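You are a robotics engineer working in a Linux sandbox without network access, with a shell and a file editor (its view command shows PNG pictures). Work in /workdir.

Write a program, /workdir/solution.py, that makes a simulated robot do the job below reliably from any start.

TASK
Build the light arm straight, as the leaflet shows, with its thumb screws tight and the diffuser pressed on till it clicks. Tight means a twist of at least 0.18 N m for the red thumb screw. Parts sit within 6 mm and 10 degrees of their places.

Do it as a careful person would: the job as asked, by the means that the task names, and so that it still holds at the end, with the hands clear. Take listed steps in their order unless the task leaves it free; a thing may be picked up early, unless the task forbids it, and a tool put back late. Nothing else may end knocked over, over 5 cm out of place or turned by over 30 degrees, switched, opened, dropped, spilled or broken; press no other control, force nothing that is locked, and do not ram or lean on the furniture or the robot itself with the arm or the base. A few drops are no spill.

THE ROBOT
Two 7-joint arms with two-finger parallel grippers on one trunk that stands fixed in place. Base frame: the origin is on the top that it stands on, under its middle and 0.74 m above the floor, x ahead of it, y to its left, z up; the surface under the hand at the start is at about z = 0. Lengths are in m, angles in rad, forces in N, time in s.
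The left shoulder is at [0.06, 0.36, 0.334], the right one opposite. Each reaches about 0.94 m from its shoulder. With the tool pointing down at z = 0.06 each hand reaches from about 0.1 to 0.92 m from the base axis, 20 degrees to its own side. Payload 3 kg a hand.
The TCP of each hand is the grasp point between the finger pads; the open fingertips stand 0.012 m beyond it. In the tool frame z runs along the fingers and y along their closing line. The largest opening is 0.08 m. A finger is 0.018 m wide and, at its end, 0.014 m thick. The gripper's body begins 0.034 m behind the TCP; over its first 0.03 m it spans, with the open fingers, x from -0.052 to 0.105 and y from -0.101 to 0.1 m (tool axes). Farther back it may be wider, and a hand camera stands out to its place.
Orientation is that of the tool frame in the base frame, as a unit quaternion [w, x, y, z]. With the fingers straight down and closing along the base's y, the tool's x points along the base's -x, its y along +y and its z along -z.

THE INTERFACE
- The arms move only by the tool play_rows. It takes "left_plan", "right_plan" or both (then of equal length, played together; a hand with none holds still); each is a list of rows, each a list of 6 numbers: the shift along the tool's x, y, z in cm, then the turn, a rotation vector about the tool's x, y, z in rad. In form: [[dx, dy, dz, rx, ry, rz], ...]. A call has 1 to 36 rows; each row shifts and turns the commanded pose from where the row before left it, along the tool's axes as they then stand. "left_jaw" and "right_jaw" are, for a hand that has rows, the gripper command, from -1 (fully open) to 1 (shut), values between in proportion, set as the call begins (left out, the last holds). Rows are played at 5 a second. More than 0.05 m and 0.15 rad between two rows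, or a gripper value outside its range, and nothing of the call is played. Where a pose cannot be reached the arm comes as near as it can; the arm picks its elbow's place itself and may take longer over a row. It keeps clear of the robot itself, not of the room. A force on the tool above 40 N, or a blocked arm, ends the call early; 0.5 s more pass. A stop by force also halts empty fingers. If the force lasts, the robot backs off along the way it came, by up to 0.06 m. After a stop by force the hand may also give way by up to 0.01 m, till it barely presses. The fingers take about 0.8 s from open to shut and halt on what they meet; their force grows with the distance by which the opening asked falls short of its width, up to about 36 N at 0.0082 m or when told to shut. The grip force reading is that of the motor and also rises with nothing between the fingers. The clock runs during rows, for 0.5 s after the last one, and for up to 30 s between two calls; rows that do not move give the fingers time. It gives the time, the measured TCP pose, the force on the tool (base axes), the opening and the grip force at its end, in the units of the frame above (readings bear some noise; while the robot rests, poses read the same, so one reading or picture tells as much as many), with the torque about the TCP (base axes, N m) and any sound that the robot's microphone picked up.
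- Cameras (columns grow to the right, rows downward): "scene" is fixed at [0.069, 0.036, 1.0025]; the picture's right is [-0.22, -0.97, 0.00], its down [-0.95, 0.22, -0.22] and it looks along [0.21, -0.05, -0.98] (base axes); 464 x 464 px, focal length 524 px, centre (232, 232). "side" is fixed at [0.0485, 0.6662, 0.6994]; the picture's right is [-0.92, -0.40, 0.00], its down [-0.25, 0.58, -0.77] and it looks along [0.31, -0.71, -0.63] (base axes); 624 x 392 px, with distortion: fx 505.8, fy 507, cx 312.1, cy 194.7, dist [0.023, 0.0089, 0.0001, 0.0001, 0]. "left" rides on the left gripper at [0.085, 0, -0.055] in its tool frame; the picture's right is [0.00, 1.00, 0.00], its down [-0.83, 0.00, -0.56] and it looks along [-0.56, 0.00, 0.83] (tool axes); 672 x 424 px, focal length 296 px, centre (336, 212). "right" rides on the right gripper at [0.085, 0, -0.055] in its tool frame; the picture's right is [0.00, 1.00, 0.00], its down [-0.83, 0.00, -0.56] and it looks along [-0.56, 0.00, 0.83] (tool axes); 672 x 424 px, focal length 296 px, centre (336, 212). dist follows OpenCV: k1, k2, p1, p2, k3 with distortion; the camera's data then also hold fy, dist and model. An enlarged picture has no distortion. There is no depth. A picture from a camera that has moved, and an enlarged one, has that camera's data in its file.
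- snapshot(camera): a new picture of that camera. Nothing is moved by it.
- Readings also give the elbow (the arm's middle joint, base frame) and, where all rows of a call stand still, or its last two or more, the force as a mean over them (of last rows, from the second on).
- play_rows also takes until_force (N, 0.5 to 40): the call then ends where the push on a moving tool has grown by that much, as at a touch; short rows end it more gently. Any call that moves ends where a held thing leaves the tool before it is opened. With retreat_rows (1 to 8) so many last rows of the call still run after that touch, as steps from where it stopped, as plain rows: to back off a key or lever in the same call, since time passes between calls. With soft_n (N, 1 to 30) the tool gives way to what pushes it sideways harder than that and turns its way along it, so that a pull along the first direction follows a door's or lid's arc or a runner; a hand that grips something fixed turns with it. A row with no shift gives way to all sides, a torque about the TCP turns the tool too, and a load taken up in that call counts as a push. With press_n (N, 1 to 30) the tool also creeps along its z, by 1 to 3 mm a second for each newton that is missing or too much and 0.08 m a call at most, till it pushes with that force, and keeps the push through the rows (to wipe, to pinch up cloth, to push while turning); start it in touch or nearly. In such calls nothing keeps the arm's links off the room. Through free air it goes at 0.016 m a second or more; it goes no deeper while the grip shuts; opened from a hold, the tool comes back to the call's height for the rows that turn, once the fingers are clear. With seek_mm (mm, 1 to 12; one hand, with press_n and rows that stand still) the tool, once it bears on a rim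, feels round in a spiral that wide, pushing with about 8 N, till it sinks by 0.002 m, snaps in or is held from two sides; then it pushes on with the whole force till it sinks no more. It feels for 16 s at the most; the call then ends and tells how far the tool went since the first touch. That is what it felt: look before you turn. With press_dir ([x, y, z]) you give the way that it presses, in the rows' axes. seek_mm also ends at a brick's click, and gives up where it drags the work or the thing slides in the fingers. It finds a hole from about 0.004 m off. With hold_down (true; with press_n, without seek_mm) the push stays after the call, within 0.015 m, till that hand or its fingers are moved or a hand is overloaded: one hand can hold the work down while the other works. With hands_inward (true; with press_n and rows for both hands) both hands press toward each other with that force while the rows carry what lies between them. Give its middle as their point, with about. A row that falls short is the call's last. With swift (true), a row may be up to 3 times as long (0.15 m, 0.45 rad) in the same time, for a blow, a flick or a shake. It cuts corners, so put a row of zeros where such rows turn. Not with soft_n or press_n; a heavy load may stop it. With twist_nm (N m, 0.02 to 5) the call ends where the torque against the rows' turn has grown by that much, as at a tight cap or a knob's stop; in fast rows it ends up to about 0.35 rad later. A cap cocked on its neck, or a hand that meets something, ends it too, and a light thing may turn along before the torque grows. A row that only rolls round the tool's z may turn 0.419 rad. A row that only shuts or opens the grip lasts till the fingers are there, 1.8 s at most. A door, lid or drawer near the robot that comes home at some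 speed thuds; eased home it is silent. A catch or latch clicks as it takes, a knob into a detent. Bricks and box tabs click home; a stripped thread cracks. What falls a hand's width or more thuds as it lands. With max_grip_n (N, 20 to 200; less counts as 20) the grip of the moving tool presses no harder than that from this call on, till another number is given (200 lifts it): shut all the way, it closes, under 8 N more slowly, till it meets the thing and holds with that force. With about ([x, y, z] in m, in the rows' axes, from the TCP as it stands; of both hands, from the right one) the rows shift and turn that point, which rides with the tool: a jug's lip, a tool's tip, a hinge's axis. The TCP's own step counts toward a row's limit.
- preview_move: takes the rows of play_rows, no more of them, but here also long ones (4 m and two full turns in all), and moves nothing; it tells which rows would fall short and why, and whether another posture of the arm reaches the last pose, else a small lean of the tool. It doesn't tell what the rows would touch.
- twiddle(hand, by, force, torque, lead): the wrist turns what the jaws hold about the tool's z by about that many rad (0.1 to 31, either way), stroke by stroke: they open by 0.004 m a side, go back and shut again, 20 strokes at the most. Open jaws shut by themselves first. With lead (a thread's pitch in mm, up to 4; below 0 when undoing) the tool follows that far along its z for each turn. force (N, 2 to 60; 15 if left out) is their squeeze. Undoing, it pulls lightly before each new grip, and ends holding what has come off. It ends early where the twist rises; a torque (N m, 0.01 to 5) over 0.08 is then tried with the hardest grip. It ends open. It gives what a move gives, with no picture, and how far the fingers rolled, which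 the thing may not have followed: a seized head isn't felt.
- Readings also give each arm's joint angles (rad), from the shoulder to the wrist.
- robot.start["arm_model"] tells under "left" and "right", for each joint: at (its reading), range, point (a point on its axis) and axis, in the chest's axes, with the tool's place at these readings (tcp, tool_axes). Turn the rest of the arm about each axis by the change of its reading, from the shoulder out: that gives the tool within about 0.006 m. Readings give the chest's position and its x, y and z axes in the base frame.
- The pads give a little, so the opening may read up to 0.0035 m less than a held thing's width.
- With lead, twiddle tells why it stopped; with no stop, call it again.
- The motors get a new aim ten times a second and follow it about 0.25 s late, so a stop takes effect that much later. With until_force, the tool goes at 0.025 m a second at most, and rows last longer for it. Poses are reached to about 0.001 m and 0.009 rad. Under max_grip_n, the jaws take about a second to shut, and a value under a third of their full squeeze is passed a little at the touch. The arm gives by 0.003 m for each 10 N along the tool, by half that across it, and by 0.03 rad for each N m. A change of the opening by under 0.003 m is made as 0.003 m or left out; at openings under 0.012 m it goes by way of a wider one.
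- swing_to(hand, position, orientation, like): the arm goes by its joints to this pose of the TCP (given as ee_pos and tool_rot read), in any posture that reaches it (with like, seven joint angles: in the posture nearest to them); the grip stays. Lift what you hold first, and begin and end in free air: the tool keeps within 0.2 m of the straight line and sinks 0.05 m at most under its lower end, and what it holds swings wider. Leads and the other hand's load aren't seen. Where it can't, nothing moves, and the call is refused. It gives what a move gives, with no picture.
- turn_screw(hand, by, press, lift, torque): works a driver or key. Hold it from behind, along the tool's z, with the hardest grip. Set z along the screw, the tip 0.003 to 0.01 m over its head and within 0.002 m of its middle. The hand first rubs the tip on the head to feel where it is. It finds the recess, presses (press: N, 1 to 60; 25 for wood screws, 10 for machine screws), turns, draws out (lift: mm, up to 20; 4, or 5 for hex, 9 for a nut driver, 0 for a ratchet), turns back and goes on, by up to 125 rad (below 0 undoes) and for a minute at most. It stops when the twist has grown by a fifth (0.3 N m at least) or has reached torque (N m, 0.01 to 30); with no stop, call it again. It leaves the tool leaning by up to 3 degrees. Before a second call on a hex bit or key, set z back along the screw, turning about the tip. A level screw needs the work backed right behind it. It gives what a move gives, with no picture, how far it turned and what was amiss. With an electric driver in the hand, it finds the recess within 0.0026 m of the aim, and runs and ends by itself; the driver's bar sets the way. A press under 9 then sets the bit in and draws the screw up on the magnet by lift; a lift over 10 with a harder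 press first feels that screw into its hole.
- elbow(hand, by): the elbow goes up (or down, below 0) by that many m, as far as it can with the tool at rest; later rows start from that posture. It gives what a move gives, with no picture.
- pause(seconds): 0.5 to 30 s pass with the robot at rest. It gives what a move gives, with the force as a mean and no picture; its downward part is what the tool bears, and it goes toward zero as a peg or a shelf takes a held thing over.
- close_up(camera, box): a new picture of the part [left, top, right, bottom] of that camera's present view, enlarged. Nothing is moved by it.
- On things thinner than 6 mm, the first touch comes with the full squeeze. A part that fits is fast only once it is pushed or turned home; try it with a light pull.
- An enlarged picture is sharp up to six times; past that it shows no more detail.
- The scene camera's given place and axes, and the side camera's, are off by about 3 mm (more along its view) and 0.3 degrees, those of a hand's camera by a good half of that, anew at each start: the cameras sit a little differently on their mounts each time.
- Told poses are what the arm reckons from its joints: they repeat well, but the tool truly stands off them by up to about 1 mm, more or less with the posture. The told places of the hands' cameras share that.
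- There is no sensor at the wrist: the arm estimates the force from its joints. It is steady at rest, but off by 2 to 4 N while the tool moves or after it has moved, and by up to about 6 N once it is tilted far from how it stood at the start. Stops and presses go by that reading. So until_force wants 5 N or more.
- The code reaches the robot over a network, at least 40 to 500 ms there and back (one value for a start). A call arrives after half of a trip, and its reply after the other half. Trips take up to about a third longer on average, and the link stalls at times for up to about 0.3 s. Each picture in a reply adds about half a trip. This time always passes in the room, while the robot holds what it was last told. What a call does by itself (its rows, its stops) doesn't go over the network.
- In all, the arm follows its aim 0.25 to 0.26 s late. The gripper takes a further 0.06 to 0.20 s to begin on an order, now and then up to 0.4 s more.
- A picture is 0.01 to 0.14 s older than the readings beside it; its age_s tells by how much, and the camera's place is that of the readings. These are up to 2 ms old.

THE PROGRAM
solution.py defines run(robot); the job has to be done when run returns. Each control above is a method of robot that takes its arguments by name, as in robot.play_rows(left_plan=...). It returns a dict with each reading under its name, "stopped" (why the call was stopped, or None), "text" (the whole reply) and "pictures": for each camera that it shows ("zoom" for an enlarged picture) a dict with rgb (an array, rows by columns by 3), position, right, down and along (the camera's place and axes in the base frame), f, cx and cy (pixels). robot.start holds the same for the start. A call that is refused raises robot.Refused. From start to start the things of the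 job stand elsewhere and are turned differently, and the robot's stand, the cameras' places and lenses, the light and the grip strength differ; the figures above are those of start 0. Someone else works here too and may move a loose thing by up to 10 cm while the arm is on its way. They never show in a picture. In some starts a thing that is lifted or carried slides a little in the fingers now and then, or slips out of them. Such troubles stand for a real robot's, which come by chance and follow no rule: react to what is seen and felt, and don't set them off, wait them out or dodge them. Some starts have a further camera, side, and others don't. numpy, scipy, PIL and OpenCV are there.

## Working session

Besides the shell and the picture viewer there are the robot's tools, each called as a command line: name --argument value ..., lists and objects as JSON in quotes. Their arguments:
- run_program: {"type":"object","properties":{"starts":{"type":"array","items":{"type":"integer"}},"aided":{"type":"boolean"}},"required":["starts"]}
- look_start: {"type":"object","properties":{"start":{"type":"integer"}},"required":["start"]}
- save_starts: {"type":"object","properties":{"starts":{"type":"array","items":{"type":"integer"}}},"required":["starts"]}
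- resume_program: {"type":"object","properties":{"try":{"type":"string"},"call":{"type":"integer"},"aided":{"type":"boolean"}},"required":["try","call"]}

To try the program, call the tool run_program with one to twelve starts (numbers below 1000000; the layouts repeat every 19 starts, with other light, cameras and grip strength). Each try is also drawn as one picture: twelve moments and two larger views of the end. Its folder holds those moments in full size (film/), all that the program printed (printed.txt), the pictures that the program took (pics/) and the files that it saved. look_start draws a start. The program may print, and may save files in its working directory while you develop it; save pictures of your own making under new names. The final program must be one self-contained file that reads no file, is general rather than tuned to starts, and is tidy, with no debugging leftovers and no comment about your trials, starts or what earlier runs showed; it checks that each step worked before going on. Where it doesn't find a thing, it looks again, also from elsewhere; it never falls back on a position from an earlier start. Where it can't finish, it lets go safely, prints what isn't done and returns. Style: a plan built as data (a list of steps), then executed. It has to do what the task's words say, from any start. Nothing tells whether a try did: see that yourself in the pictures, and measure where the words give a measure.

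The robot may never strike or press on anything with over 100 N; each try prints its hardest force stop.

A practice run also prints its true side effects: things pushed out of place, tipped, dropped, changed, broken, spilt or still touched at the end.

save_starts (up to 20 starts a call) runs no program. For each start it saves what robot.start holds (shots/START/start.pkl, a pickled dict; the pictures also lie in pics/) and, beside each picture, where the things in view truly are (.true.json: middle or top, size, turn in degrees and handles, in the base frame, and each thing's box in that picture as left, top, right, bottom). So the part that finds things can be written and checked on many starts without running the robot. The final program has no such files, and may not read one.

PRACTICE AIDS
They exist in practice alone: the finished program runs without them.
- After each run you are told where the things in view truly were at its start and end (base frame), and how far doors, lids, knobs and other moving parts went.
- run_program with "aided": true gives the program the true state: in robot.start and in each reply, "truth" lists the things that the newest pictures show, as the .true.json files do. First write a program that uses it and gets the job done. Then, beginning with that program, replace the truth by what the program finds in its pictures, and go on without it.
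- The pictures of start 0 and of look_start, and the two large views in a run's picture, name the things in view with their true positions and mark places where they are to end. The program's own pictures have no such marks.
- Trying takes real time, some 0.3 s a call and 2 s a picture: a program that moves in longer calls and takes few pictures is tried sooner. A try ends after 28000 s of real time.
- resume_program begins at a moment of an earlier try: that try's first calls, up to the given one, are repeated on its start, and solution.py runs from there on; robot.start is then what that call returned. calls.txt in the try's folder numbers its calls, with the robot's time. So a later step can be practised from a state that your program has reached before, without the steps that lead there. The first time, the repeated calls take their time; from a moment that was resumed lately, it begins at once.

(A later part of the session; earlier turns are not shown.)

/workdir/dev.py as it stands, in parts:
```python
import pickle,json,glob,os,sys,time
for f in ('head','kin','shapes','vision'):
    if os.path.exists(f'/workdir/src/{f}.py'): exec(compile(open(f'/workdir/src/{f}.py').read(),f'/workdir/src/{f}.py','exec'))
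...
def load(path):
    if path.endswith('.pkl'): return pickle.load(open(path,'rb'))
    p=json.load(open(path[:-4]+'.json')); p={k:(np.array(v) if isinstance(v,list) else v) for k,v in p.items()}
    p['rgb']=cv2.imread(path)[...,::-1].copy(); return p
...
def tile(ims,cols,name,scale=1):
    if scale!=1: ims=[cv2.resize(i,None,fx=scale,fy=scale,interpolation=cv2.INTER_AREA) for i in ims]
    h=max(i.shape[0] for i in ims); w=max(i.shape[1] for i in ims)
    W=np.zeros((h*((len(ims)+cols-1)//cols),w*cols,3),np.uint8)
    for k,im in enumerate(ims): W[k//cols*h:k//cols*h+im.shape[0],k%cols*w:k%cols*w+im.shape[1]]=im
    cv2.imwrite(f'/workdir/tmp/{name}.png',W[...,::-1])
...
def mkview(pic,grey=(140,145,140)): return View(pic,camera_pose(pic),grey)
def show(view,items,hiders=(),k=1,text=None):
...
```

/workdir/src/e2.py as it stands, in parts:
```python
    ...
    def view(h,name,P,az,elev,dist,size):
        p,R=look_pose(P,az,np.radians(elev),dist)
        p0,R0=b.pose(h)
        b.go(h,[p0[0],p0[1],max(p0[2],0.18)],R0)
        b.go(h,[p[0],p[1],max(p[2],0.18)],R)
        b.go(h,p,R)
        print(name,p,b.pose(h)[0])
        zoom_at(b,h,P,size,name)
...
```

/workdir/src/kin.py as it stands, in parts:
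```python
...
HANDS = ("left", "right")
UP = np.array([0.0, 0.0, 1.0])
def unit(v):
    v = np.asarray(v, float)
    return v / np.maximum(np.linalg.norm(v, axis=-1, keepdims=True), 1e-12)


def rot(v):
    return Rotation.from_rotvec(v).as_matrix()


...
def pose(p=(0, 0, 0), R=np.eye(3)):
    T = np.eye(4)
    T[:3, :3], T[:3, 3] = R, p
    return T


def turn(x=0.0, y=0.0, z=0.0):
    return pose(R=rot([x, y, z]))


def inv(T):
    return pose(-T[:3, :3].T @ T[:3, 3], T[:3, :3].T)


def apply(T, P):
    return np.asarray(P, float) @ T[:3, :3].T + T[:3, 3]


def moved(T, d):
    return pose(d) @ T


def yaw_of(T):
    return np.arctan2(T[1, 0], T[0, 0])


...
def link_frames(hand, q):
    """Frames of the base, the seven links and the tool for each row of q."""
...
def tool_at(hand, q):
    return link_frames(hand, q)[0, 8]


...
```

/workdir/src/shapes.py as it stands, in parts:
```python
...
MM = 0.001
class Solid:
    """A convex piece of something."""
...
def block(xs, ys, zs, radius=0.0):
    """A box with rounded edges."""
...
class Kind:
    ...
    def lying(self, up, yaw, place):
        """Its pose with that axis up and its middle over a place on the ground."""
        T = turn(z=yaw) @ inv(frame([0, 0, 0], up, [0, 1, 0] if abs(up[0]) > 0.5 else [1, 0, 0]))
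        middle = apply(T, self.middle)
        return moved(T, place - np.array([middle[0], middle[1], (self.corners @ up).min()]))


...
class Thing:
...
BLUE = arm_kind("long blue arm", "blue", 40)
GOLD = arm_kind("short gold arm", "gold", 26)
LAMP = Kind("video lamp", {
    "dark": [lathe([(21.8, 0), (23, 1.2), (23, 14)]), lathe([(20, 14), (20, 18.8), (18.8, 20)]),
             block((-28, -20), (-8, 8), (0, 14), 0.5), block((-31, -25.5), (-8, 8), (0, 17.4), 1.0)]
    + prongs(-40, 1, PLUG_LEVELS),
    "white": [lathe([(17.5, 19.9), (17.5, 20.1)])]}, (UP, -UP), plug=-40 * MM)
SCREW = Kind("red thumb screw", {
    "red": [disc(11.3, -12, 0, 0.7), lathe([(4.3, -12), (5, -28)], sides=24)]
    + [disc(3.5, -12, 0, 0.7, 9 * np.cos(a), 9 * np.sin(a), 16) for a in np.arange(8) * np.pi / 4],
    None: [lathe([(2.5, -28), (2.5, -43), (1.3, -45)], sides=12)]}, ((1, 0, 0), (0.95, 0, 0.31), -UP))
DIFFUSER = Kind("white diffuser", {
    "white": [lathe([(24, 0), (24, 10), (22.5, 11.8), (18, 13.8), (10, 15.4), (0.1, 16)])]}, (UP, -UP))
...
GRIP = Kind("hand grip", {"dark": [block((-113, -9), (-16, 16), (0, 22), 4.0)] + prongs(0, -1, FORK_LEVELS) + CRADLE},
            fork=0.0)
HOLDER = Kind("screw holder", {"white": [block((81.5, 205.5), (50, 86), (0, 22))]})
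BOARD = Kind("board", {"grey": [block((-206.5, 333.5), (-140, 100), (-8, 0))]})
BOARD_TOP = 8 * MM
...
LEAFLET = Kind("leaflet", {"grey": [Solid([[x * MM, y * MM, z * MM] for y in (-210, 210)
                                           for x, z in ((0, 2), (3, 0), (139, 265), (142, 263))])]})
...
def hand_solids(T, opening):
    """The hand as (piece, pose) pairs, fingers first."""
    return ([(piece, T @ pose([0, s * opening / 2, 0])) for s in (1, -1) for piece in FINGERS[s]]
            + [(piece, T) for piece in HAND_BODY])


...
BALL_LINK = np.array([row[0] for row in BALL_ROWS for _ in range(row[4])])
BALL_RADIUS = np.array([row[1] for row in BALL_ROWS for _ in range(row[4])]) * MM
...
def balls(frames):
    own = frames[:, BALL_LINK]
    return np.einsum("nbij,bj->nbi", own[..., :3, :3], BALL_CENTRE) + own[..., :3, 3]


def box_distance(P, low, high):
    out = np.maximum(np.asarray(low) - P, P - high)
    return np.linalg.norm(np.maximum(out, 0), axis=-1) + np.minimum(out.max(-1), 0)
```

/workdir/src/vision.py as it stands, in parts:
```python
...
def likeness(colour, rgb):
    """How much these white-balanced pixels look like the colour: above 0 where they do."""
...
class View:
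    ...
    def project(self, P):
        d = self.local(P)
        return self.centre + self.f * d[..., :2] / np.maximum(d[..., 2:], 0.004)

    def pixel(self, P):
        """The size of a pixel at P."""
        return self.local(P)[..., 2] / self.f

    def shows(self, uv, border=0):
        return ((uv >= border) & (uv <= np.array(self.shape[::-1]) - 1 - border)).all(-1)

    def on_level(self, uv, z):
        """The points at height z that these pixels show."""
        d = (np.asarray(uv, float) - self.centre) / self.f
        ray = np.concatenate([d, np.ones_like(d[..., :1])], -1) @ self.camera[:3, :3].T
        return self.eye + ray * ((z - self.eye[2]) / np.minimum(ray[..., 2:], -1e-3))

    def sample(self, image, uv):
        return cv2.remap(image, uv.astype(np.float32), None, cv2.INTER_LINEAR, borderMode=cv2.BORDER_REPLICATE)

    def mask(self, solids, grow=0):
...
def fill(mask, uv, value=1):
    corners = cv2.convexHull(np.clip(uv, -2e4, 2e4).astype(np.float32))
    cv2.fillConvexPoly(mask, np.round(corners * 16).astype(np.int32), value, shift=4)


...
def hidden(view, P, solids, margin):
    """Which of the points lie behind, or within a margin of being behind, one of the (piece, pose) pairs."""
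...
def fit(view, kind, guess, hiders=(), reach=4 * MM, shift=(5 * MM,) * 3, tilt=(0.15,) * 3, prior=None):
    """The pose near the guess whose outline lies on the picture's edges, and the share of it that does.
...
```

View /workdir/tmp/a.png

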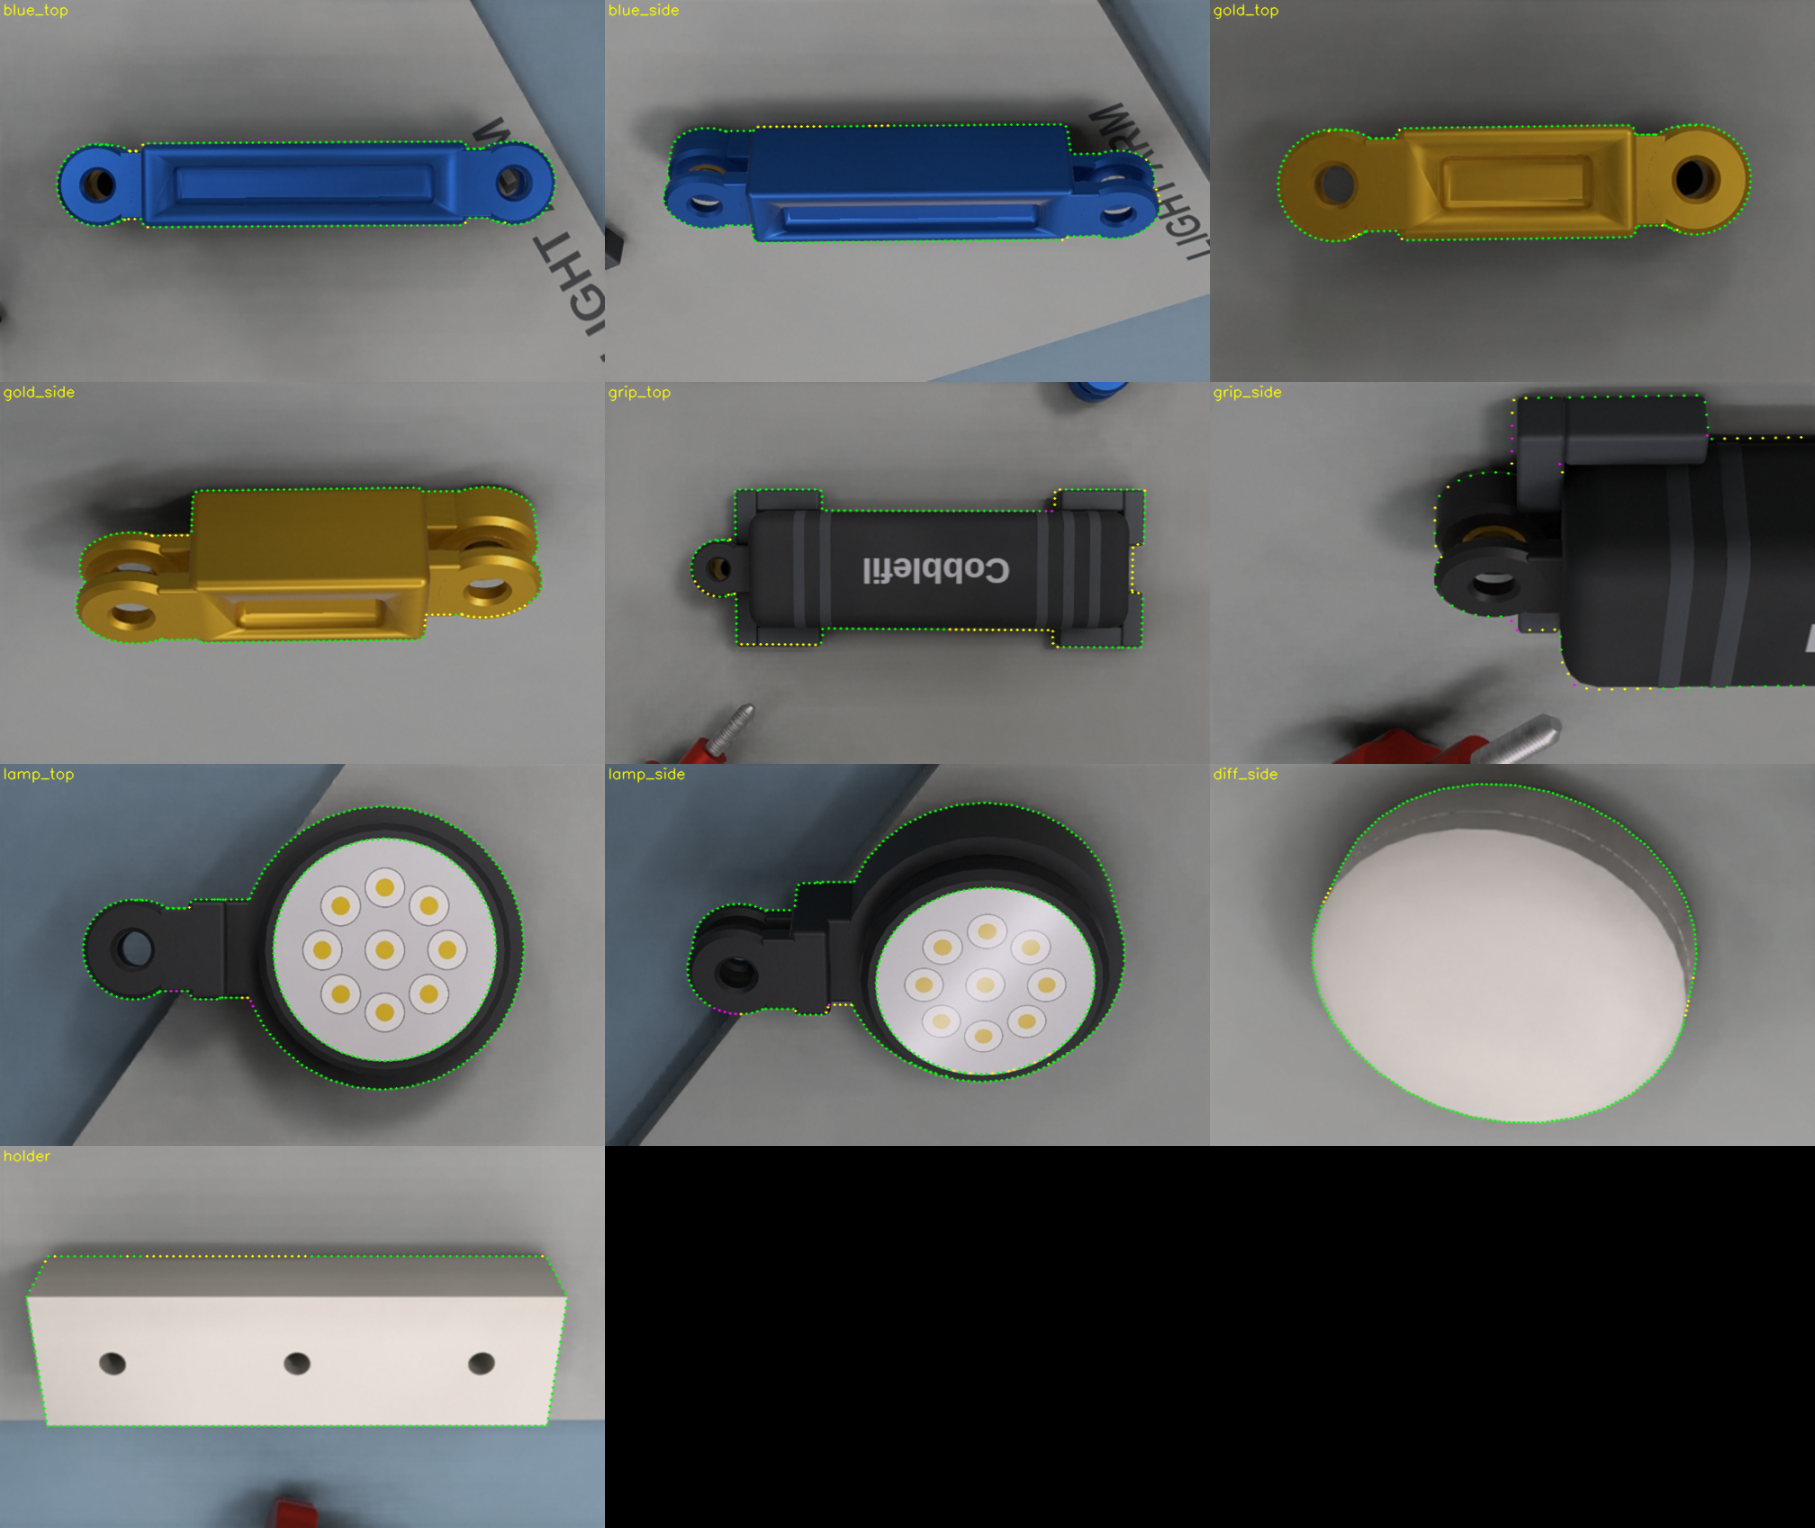

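```bash
cd /workdir; cat >> src/vision.py <<'EOF'


def find_plate(view, size, xs, yaws):
    """The pose of a grey rectangle on the blue table whose middle has its x in this range."""
    cell, best = 2 * MM, (-np.inf, None)
    grid = np.stack(np.meshgrid(np.arange(-0.1, 0.9, cell), np.arange(-0.6, 0.6, cell), [0], indexing="ij"), -1)[:, :, 0]
    for yaw in yaws:
        P = apply(turn(z=yaw), grid)
        uv = view.project(P)
        top = view.sample(likeness("grey", view.rgb), uv)
        top = np.clip(top - np.median(top[100:300, 150:450]), -0.4, 0.4) * view.shows(uv)
        inner, edge, outer = (cv2.boxFilter(top, -1, tuple(int(side / cell) + grow for side in size[::-1]),
                                            normalize=False) for grow in (-10, 0, 10))
        contrast = np.where((P[..., 0] > xs[0]) & (P[..., 0] < xs[1]), 2 * edge - inner - outer, -np.inf)
        if contrast.max() > best[0]:
            best = contrast.max(), pose(P.reshape(-1, 3)[contrast.argmax()]) @ turn(z=yaw)
    return best[1]


def relative_light(view, known, on_board):
    """The logarithm of each pixel's brightness over that of the ground around it."""
    light = np.log(view.rgb.mean(-1) + 0.07)
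    for ground in (known & on_board, known & ~on_board):
        if ground.any():
            light[ground] -= np.median(light[ground])
    light[~known] = 0
    scale = min(1.0, 4 * MM ** -1 * view.pixel(view.on_level(view.centre, 0)) / 16)
    small = cv2.resize(light, None, fx=scale, fy=scale, interpolation=cv2.INTER_AREA)
    around = cv2.medianBlur(np.clip(small * 128 + 128, 0, 255).astype(np.uint8), 27)
    return light - cv2.resize(around / np.float32(128) - 1, light.shape[::-1])


def evidence(view, known, on_board):
    """For each colour, a picture that runs from -1 (surely not) over 0 (can't tell) to 1 (surely so)."""
    maps = {colour: likeness(colour, view.rgb) / 0.2 for colour in ("red", "gold", "blue")}
    plain = -np.max(list(maps.values()), axis=0)
    light = relative_light(view, known, on_board)
    maps["dark"] = np.minimum((-light - 0.45) / 0.2, plain)
    maps["white"] = np.minimum((light - 0.06) / 0.08, likeness("grey", view.rgb) / 0.2 + 0.5)
    return {colour: (np.clip(image, -1, 1) * known).astype(np.float32) for colour, image in maps.items()}


def stencils(view, kind, T, origin, scale, size):
    """Where each colour of a thing at T shows, in a square patch of the view."""
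    patch, beneath = np.zeros((size, size), np.uint8), []
    for number, (colour, pieces) in enumerate(kind.layers.items(), 1):
        for piece in pieces if colour else ():
            P = apply(T, piece.corners)
            if not hidden(view, P.mean(0)[None], beneath, -0.2 * MM)[0]:
                fill(patch, (view.project(P) - origin) * scale, number)
        beneath += [(piece, T) for piece in pieces]
    return {colour: np.float32(patch == number) for number, colour in enumerate(kind.layers, 1) if colour}


def match(view, maps, kind, T, slack):
    """Slides a thing at T on its level to where the evidence for it is greatest: that sum, its share, the pose."""
    middle = apply(T, kind.middle)
    scale = min(1.0, view.pixel(middle) / MM)
    half, extra = (int(length / view.pixel(middle) * scale) + 2 for length in (1.2 * kind.radius, slack))
    uv = view.project(middle)
    warp = np.column_stack([np.eye(2) * scale, half + extra - uv * scale])
    total = area = 0
    for colour, stencil in stencils(view, kind, T, uv - half / scale, scale, 2 * half + 1).items():
        patch = cv2.warpAffine(maps[colour], warp, (2 * (half + extra) + 1,) * 2)
        total, area = total + cv2.matchTemplate(patch, stencil, cv2.TM_CCORR), area + stencil.sum()
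    row, column = np.unravel_index(total.argmax(), total.shape)
    there = view.on_level(uv + (np.array([column, row]) - extra) / scale, middle[2])
    return total.max() * (view.pixel(middle) / scale) ** 2, total.max() / max(area, 1), moved(T, there - middle)


def spots(view, maps, kind, most):
    """Pixels round which there is much of a kind's colours, the likeliest first."""
    image = np.max([maps[colour] for colour in kind.layers if colour], axis=0).clip(0, 1)
    width = kind.radius / view.pixel(view.on_level(view.centre, 0))
    image = cv2.blur(image, (int(width) | 1,) * 2)
    found = []
    while len(found) < most and image.max() > 0.12:
        found.append(np.array(np.unravel_index(image.argmax(), image.shape)[::-1]))
        cv2.circle(image, found[-1].tolist(), int(1.2 * width), 0, -1)
    return found
EOF
cat > src/world.py <<'EOF'


# ---------------------------------------------------------------- what is where
COUNT = {BLUE: 1, GOLD: 1, LAMP: 1, SCREW: 3, DIFFUSER: 1}
POLE = [(block((-60, 95), (-55, 55), (0, 95)), np.eye(4)), (block((-45, 45), (-45, 45), (0, 850)), np.eye(4))]
BASE_PLATES = [(block((-95, 140), (s * 265, s * 455), (0, 25)), np.eye(4)) for s in (1, -1)]
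HOLDER_SEATS = [pose([x * MM, 68 * MM, 50.5 * MM]) for x in (99.5, 143.5, 187.5)]


class World:
    def __init__(self):
        self.board = self.holder = self.leaflet = None
        self.built, self.loose = [], []

    def set_board(self, T):
        self.board, self.holder = Thing(BOARD, T), Thing(HOLDER, T)

    @property
    def room(self):
        """The far wall's x and the right wall's y."""
        return self.board.middle[:2] + [0.40, -0.62]

    def things(self, without=()):
        return [thing for thing in [self.holder] + self.built + self.loose if thing not in without]

    def solids(self, without=()):
        return [pair for thing in self.things(without) + [self.leaflet] for pair in thing.solids] + POLE + BASE_PLATES

    def inside_board(self, P):
        """How far within the board's edge these points are."""
        low, high = BOARD.corners.min(0), BOARD.corners.max(0)
        return -box_distance(apply(inv(self.board.T), P)[..., :2], low[:2], high[:2])

    def ground(self, P, margin=0.0):
        return np.where(self.inside_board(P) > -margin, BOARD_TOP, 0.0)

    def on_table(self, P):
        return (P[..., 0] > 0.02) & (P[..., 0] < self.room[0]) & (P[..., 1] > self.room[1]) & (P[..., 1] < 0.55)

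    def maps(self, view, hiders):
        """The evidence for loose things in a view."""
        ground = view.on_level(np.stack(np.mgrid[:view.shape[0], :view.shape[1]][::-1], -1), BOARD_TOP)
        grow = int(np.clip(2 * MM / view.pixel(view.on_level(view.centre, 0)), 1, 12))
        return evidence(view, self.on_table(ground) & ~view.mask(hiders, grow), self.inside_board(ground) > 0)

    def rested(self, view, kind, T, hiders):
        """Fits a thing once more, now with the knowledge that it lies on the ground."""
        up = max(kind.ups, key=lambda axis: axis @ T[2, :3])
        inside = self.inside_board(apply(T, kind.points))
        flat = kind is not SCREW and up @ T[2, :3] > 0.993 and not inside.min() < 2 * MM < inside.max() + 4 * MM
        middle = apply(T, kind.middle)
        prior = pose(middle, rot(np.cross(T[:3, :3] @ up, UP)) if flat else np.eye(3)) @ pose(-middle) @ T
        P = apply(prior, kind.points)
        ray = middle - view.eye
        prior = moved(prior, -ray / ray[2] * (P[:, 2] - self.ground(P, -1 * MM)).min())
        tilt = 0.004 if flat else 0.1
        return fit(view, kind, prior, hiders, 2 * MM, (5 * MM, 5 * MM, 1 * MM), (tilt, tilt, 0.2))

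    def identify(self, view, maps, kind, uv, hiders):
        """The best pose for a thing of this kind near a pixel, and how well it agrees with the picture."""
        place = view.on_level(uv, BOARD_TOP + 10 * MM)
        place[2] = self.ground(place)
        guesses = []
        for up in kind.ups:
            round_ = kind in (SCREW, DIFFUSER) and abs(up[2]) > 0.9
            tried = [match(view, maps, kind, kind.lying(up, yaw, place), kind.radius)
                     for yaw in np.arange(1 if round_ else 24) * np.pi / 12]
            best = int(np.argmax([total for total, _, _ in tried]))
            guesses += [tried[best]] + ([tried[best - 12]] if kind.fork else [])
        fits = []
        for total, _, T in guesses:
            if total > 0.6 * max(guess[0] for guess in guesses):
                for spin in (0, np.pi / 8) if kind is SCREW else (0,):
                    found = fit(view, kind, T @ turn(z=spin), hiders, 5 * MM, (8 * MM, 8 * MM, 4 * MM), (0.2,) * 3)[0]
                    fits.append(self.rested(view, kind, found, hiders))
        for seat in HOLDER_SEATS if kind is SCREW else ():
            T = self.holder.T @ seat
            if np.linalg.norm(view.project(T[:3, 3]) - uv) * view.pixel(T[:3, 3]) < 0.025:
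                fits += [fit(view, kind, T @ turn(z=spin), hiders, 4 * MM, (2 * MM, 2 * MM, 1 * MM), (0.02, 0.02, 1))
                         for spin in (0, np.pi / 8)]
        sums = [match(view, maps, kind, T, 0) for T, _ in fits]
        most = max([1e-9] + [total for total, _, _ in sums])
        rated = [((share + total / most) / 2 * np.clip(filled / 0.4, 0, 1) * np.clip(share / 0.4, 0, 1), T)
                 for (T, share), (total, filled, _) in zip(fits, sums)]
        return max(rated, key=lambda pair: pair[0], default=(0.0, None))

    def detect(self, view, maps, kind, count, hiders):
        """Up to so many things of a kind that the view shows. They are struck out of the evidence."""
        found, passed = [], 0
        while len(found) < count and passed < 3:
            candidates = spots(view, maps, kind, passed + 1)
            if len(candidates) <= passed:
                break
            score, T = self.identify(view, maps, kind, candidates[passed], hiders)
            self.last_scores.append((kind.name, round(float(score), 2)))
            if score < 0.6:
                passed += 1
                continue
            found.append(Thing(kind, T))
            hiders = hiders + found[-1].solids
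            covered = view.mask(found[-1].solids, 2)
            for image in maps.values():
                image[covered] = 0
        return found
EOF
cat >> src/shapes.py <<'EOF'


BALLS = {radius: Solid(radius * 1.04 * unit(np.mgrid[-1:2, -1:2, -1:2].reshape(3, -1).T)) for radius in BALL_RADIUS}


def link_solids(hand, q):
    """The arm without its hand as (piece, pose) pairs."""
    return [(BALLS[radius], pose(centre)) for link, radius, centre
            in zip(BALL_LINK, BALL_RADIUS, balls(link_frames(hand, q))[0]) if link < 8]
EOF
sed -i "s/for f in ('head','kin','shapes','vision')/for f in ('head','kin','shapes','vision','world')/" dev.py
cat > t1.py <<'EOF'
exec(open('dev.py').read())
ims=[]; W={}
for s in map(int,sys.argv[1:]):
    S=load(f'shots/{s}/start.pkl'); pic=S['pictures']['scene']; t0=time.time()
    th=json.load(open(f'shots/{s}/pics/000_scene.true.json'))['things']
    v=mkview(pic); w=World(); w.last_scores=[]
    B=find_plate(v,(0.24,0.54),(0.2,0.5),np.radians([-4,-2,0,2,4]))
    T=B@turn(z=-np.pi/2)@pose(-BOARD.middle); T[2,3]=BOARD_TOP
    grey=np.median(pic['rgb'][v.mask([(BOARD.solids[0],T)])],0); v=mkview(pic,grey)
    rob=[p for h in HANDS for p in link_solids(h,np.array(S[h+'_joint angles']))+hand_solids(tool_at(h,np.array(S[h+'_joint angles'])),0.08)]
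    flat=dict(shift=(0.02,0.02,1e-4),tilt=(1e-3,1e-3,0.1))
    T,qb=fit(v,BOARD,T,rob,8*MM,**flat); w.set_board(T); w.built=[Thing(GRIP,T)]
    L=find_plate(v,(0.06,0.42),(B[0,3]+0.15,B[0,3]+0.3),np.radians(np.arange(-12,13,2)))@pose([-0.03,0,0])
    L,ql=fit(v,LEAFLET,L,rob,10*MM,**flat); w.leaflet=Thing(LEAFLET,L)
    g=[t for t in th if 'grip' in t['name']][0]; err=T[:3,3]-(np.array(g['centre'])+[0,-0.0525,-0.011])
    l=[t for t in th if 'leaflet' in t['name']][0]; ly=np.radians(l['yaw']+90)
    print(s,'board q %.2f'%qb,'err',np.round(err*1000,1),'yaw %.2f'%np.degrees(yaw_of(T)),'leaf q %.2f'%ql,np.round(apply(inv(L),np.array(l['centre'])+err)*1000)[:2],'dyaw %.1f'%np.degrees(yaw_of(L)-ly),'%.1fs'%(time.time()-t0))
    hid=w.solids()+rob; maps=w.maps(v,hid); m0={k:x.copy() for k,x in maps.items()}
    for kind,n in COUNT.items():
        f=w.detect(v,maps,kind,n,hid); w.loose+=f
        tt=[t for t in th if t['name']==kind.name]
        for x in f:
            t=min(tt,key=lambda t:np.linalg.norm(x.middle-t['centre'])) if tt else None
            if t: 
                e=(x.middle-err-t['centre'])*1000; tilt=np.degrees(np.arccos(x.T[2,2]))
                if np.linalg.norm(e)>5 or abs(tilt-t['tilt'])>15: print('    ',kind.name,np.round(e,1),'tilt %.0f'%tilt,t['tilt'],'yaw %.0f'%np.degrees(yaw_of(x.T)),t['yaw'])
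        if len(f)!=n: print('     MISSING',kind.name,len(f),len(tt))
    print('    ',' '.join('%s:%.2f'%(n.split()[-2][:3],q) for n,q in w.last_scores),'%.1fs'%(time.time()-t0))
    ims.append(show(v,[(BOARD,T),(LEAFLET,L)]+[(x.kind,x.T) for x in w.loose],rob,text=str(s)))
    ims.append(np.dstack([(m0['white']+1)*127,(m0['dark']+1)*127,(np.max([m0[c] for c in('red','gold','blue')],0)+1)*127]).astype(np.uint8))
tile(ims[:16],4,'a')
EOF
python3 t1.py $(seq 0 18)
```

```text
0 board q 0.89 err [ 1.2 -0.3 -0. ] yaw -90.00 leaf q 0.86 [97.  1.] dyaw -0.0 0.5s
     long blue arm [-3.1 -0.9  6.6] tilt 165 0 yaw -33 -30.0
     short gold arm [-2.6  0.9 12.1] tilt 32 0 yaw -103 68.0
     red thumb screw [ 0.2 -0.8 -4.7] tilt 73 90 yaw 173 -157.0
     white diffuser [-1.4  1.8  1.6] tilt 167 0 yaw -2 -71.0
     blu:0.93 gol:0.86 vid:0.00 vid:0.92 thu:0.92 thu:0.92 thu:0.96 whi:0.99 2.5s
1 board q 0.76 err [3.1 1.7 0. ] yaw -90.12 leaf q 0.83 [93.  1.] dyaw -0.4 0.5s
     short gold arm [-1.2 -1.2  7.7] tilt 18 0 yaw -21 160.0
     red thumb screw [-5.3  1.8 15.9] tilt 155 72 yaw 15 -4.0
     blu:0.97 gol:0.87 vid:0.00 vid:0.90 thu:0.92 thu:0.92 thu:0.77 whi:1.00 2.0s
2 board q 0.73 err [4.2 3.9 0. ] yaw -90.03 leaf q 0.59 [95.  1.] dyaw -0.1 0.5s
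     long blue arm [-1.9 -0.4  4.8] tilt 11 0 yaw -108 -108.0
     short gold arm [-0.7 -0.4  3.1] tilt 163 0 yaw -101 -98.0
     video lamp [ 21.  -12.2   1.6] tilt 4 0 yaw 145 -13.0
     red thumb screw [-9.3  1.6 17.7] tilt 177 58 yaw -28 -21.0
     MISSING red thumb screw 1 3
     white diffuser [-2.2 -1.1  0.9] tilt 168 0 yaw 7 -165.0
     blu:0.92 gol:0.95 vid:0.62 thu:0.85 thu:0.38 thu:0.36 whi:0.98 1.9s
3 board q 0.76 err [0.  6.9 0. ] yaw -89.62 leaf q 0.73 [94. -3.] dyaw 0.3 0.5s
     long blue arm [-3.2 -1.3  5.3] tilt 163 0 yaw -145 -143.0
     short gold arm [ 0.2 -1.   5.3] tilt 12 0 yaw -1 177.0
     white diffuser [-1.1 -1.3  0.5] tilt 171 0 yaw 9 -127.0
     blu:0.93 gol:0.86 vid:0.02 vid:0.91 thu:0.95 thu:0.96 thu:0.96 whi:0.99 2.0s
4 board q 0.81 err [-1.2 -0.8 -0. ] yaw -89.71 leaf q 0.96 [97. -1.] dyaw 0.6 0.5s
     MISSING long blue arm 0 1
     red thumb screw [-3.5  2.6  6.2] tilt 84 91 yaw -121 88.0
     gol:0.87 vid:0.00 vid:0.92 thu:0.92 thu:0.80 thu:0.94 whi:0.97 1.8s
5 board q 0.86 err [ 0.5  2.5 -0. ] yaw -90.00 leaf q 0.85 [95.  0.] dyaw -0.5 0.5s
     long blue arm [-2.3 -0.4  5.2] tilt 160 13 yaw 29 28.0
     short gold arm [ 0.1 -1.   2.6] tilt 169 0 yaw 125 124.0
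     blu:0.97 gol:0.88 vid:0.00 vid:0.87 thu:0.92 thu:0.92 thu:0.89 whi:0.99 2.0s
6 board q 0.84 err [-1.4 -3.3  0. ] yaw -90.20 leaf q 0.92 [95.  1.] dyaw -0.5 0.5s
     long blue arm [-0.3 -0.1 -0.3] tilt 180 0 yaw -75 105.0
     short gold arm [-2.   0.8  9.9] tilt 158 0 yaw 118 -66.0
     blu:0.90 gol:0.88 vid:0.00 vid:0.93 thu:0.92 thu:0.89 thu:0.88 whi:0.95 2.1s
7 board q 0.85 err [ 3.9  3.  -0. ] yaw -89.79 leaf q 0.61 [96.  0.] dyaw -0.3 0.4s
     MISSING long blue arm 0 1
     MISSING short gold arm 0 1
     MISSING video lamp 0 1
     MISSING red thumb screw 0 3
     MISSING white diffuser 0 1
     vid:0.00 whi:0.00 whi:0.00 0.6s
8 board q 0.82 err [6.7 0.6 0. ] yaw -90.10 leaf q 0.76 [96.  1.] dyaw -0.5 0.5s
     long blue arm [ 0.6 -1.4  4.5] tilt 169 0 yaw 93 -85.0
     MISSING red thumb screw 1 3
     blu:0.88 gol:0.91 vid:0.00 vid:0.85 thu:0.56 thu:0.61 whi:0.99 1.7s
9 board q 0.81 err [-5.8 -1.   0. ] yaw -90.33 leaf q 0.72 [96.  2.] dyaw -0.6 0.4s
     long blue arm [-0.6  0.2  3.9] tilt 17 0 yaw -154 25.0
     short gold arm [-1.1  0.6  4.1] tilt 170 0 yaw 167 166.0
     red thumb screw [-0.2 -1.  -4.5] tilt 70 90 yaw 95 38.0
     white diffuser [-2.2  0.5 -1.7] tilt 156 14 yaw -13 -62.0
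     blu:0.93 gol:0.86 vid:0.00 vid:0.89 thu:0.93 thu:0.82 thu:0.95 whi:0.97 2.0s
10 board q 0.86 err [-2.7  0.2  0. ] yaw -89.96 leaf q 0.71 [97. -0.] dyaw 0.4 0.4s
     MISSING long blue arm 0 1
     MISSING short gold arm 0 1
     red thumb screw [ 10.9  -1.6 -12.1] tilt 82 180 yaw 56 0.0
     white diffuser [-2.2  1.3  1.6] tilt 167 0 yaw -3 175.0
     vid:0.00 vid:0.94 thu:0.93 thu:0.94 thu:0.87 whi:0.99 1.4s
11 board q 0.88 err [ 0.5 -7.9 -0. ] yaw -89.78 leaf q 0.67 [97. -1.] dyaw 0.6 0.4s
     long blue arm [0.4 0.9 0.7] tilt 172 0 yaw -170 10.0
     short gold arm [-1.2 -1.8  7.1] tilt 163 0 yaw 107 -76.0
     red thumb screw [ -7.  -13.4  14.2] tilt 172 72 yaw -25 -8.0
     white diffuser [1.3 1.4 5.3] tilt 14 0 yaw 1 -61.0
     blu:0.91 gol:0.87 vid:0.00 vid:0.83 thu:0.87 thu:0.95 thu:0.96 whi:0.99 2.0s
12 board q 0.86 err [ 0.8 -2.3  0. ] yaw -89.87 leaf q 0.56 [96. -0.] dyaw 0.1 0.4s
     long blue arm [-6.8  0.3  5. ] tilt 20 0 yaw 127 129.0
     short gold arm [-2.2  0.2  7. ] tilt 32 0 yaw 166 -22.0
     red thumb screw [-3.3  3.8  1.2] tilt 168 180 yaw -24 -91.0
     MISSING red thumb screw 2 3
     white diffuser [-1.9 -0.1  1.1] tilt 168 0 yaw -1 -115.0
     blu:0.88 gol:0.90 vid:0.00 vid:0.80 thu:0.82 thu:0.65 thu:0.54 whi:0.99 1.9s
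13 board q 0.76 err [2.9 9.1 0. ] yaw -89.73 leaf q 0.69 [93.  0.] dyaw 0.1 0.4s
     long blue arm [-2.6 -2.5  5. ] tilt 166 0 yaw 151 -25.0
     short gold arm [-1.7 -2.8  6.6] tilt 166 0 yaw -171 8.0
     blu:0.88 gol:0.88 vid:0.00 vid:0.93 thu:0.97 thu:0.95 thu:0.94 whi:0.95 1.9s
14 board q 0.85 err [-2.5  7.1 -0. ] yaw -89.99 leaf q 0.59 [97. -0.] dyaw -0.4 0.4s
     short gold arm [-2.  -2.3  4.5] tilt 15 0 yaw 29 29.0
     MISSING red thumb screw 1 3
     white diffuser [-0.3  0.2  1.2] tilt 176 12 yaw 8 119.0
     blu:0.93 gol:0.89 vid:-0.00 vid:0.91 thu:0.56 thu:0.89 thu:0.59 whi:0.99 1.8s
15 board q 0.89 err [ 3.3  3.4 -0. ] yaw -89.97 leaf q 0.90 [97.  0.] dyaw -0.3 0.4s
     short gold arm [-3.8  1.3  5.2] tilt 17 0 yaw 151 152.0
     MISSING red thumb screw 2 3
     white diffuser [ 0.4 -0.3  5.5] tilt 15 0 yaw -3 27.0
     blu:0.93 gol:0.88 vid:0.00 vid:0.91 thu:0.94 thu:0.93 whi:0.99 1.8s
16 board q 0.83 err [7.4 5.2 0. ] yaw -89.84 leaf q 0.91 [93. -0.] dyaw 0.3 0.4s
     long blue arm [-1.9 -0.5  0.8] tilt 169 0 yaw -81 -81.0
     short gold arm [-0.2 -0.   6. ] tilt 16 0 yaw 25 26.0
     red thumb screw [ 3.2 -0.5 -4.2] tilt 73 90 yaw 107 33.0
     blu:0.96 gol:0.89 vid:0.06 vid:0.90 thu:0.93 thu:0.90 thu:0.82 whi:0.99 2.1s
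17 board q 0.84 err [ 2.4  2.2 -0. ] yaw -90.24 leaf q 0.70 [95.  1.] dyaw -0.7 0.4s
     long blue arm [-2.   0.5  5.3] tilt 167 0 yaw 164 165.0
     short gold arm [-2.1  0.3  4.9] tilt 20 0 yaw -67 -70.0
     MISSING video lamp 0 1
     red thumb screw [ 12.8 -20.9  -1. ] tilt 93 90 yaw 27 -111.0
     MISSING red thumb screw 2 3
     MISSING white diffuser 0 1
     blu:0.93 gol:0.90 vid:0.00 vid:0.00 thu:0.84 thu:0.81 whi:0.00 whi:0.00 1.7s
18 board q 0.72 err [ 1.  -4.7 -0. ] yaw -89.64 leaf q 0.83 [94. -1.] dyaw 0.8 0.4s
     long blue arm [-0.8 -0.5  5.3] tilt 164 0 yaw 34 34.0
     short gold arm [-0.2  0.9  1.9] tilt 168 0 yaw 103 100.0
     red thumb screw [ 14.2 -11.5  10.7] tilt 172 90 yaw -22 47.0
     MISSING white diffuser 0 1
     blu:0.92 gol:0.86 vid:0.92 thu:0.93 thu:0.90 thu:0.89 whi:0.00 whi:0.00 1.9s
```

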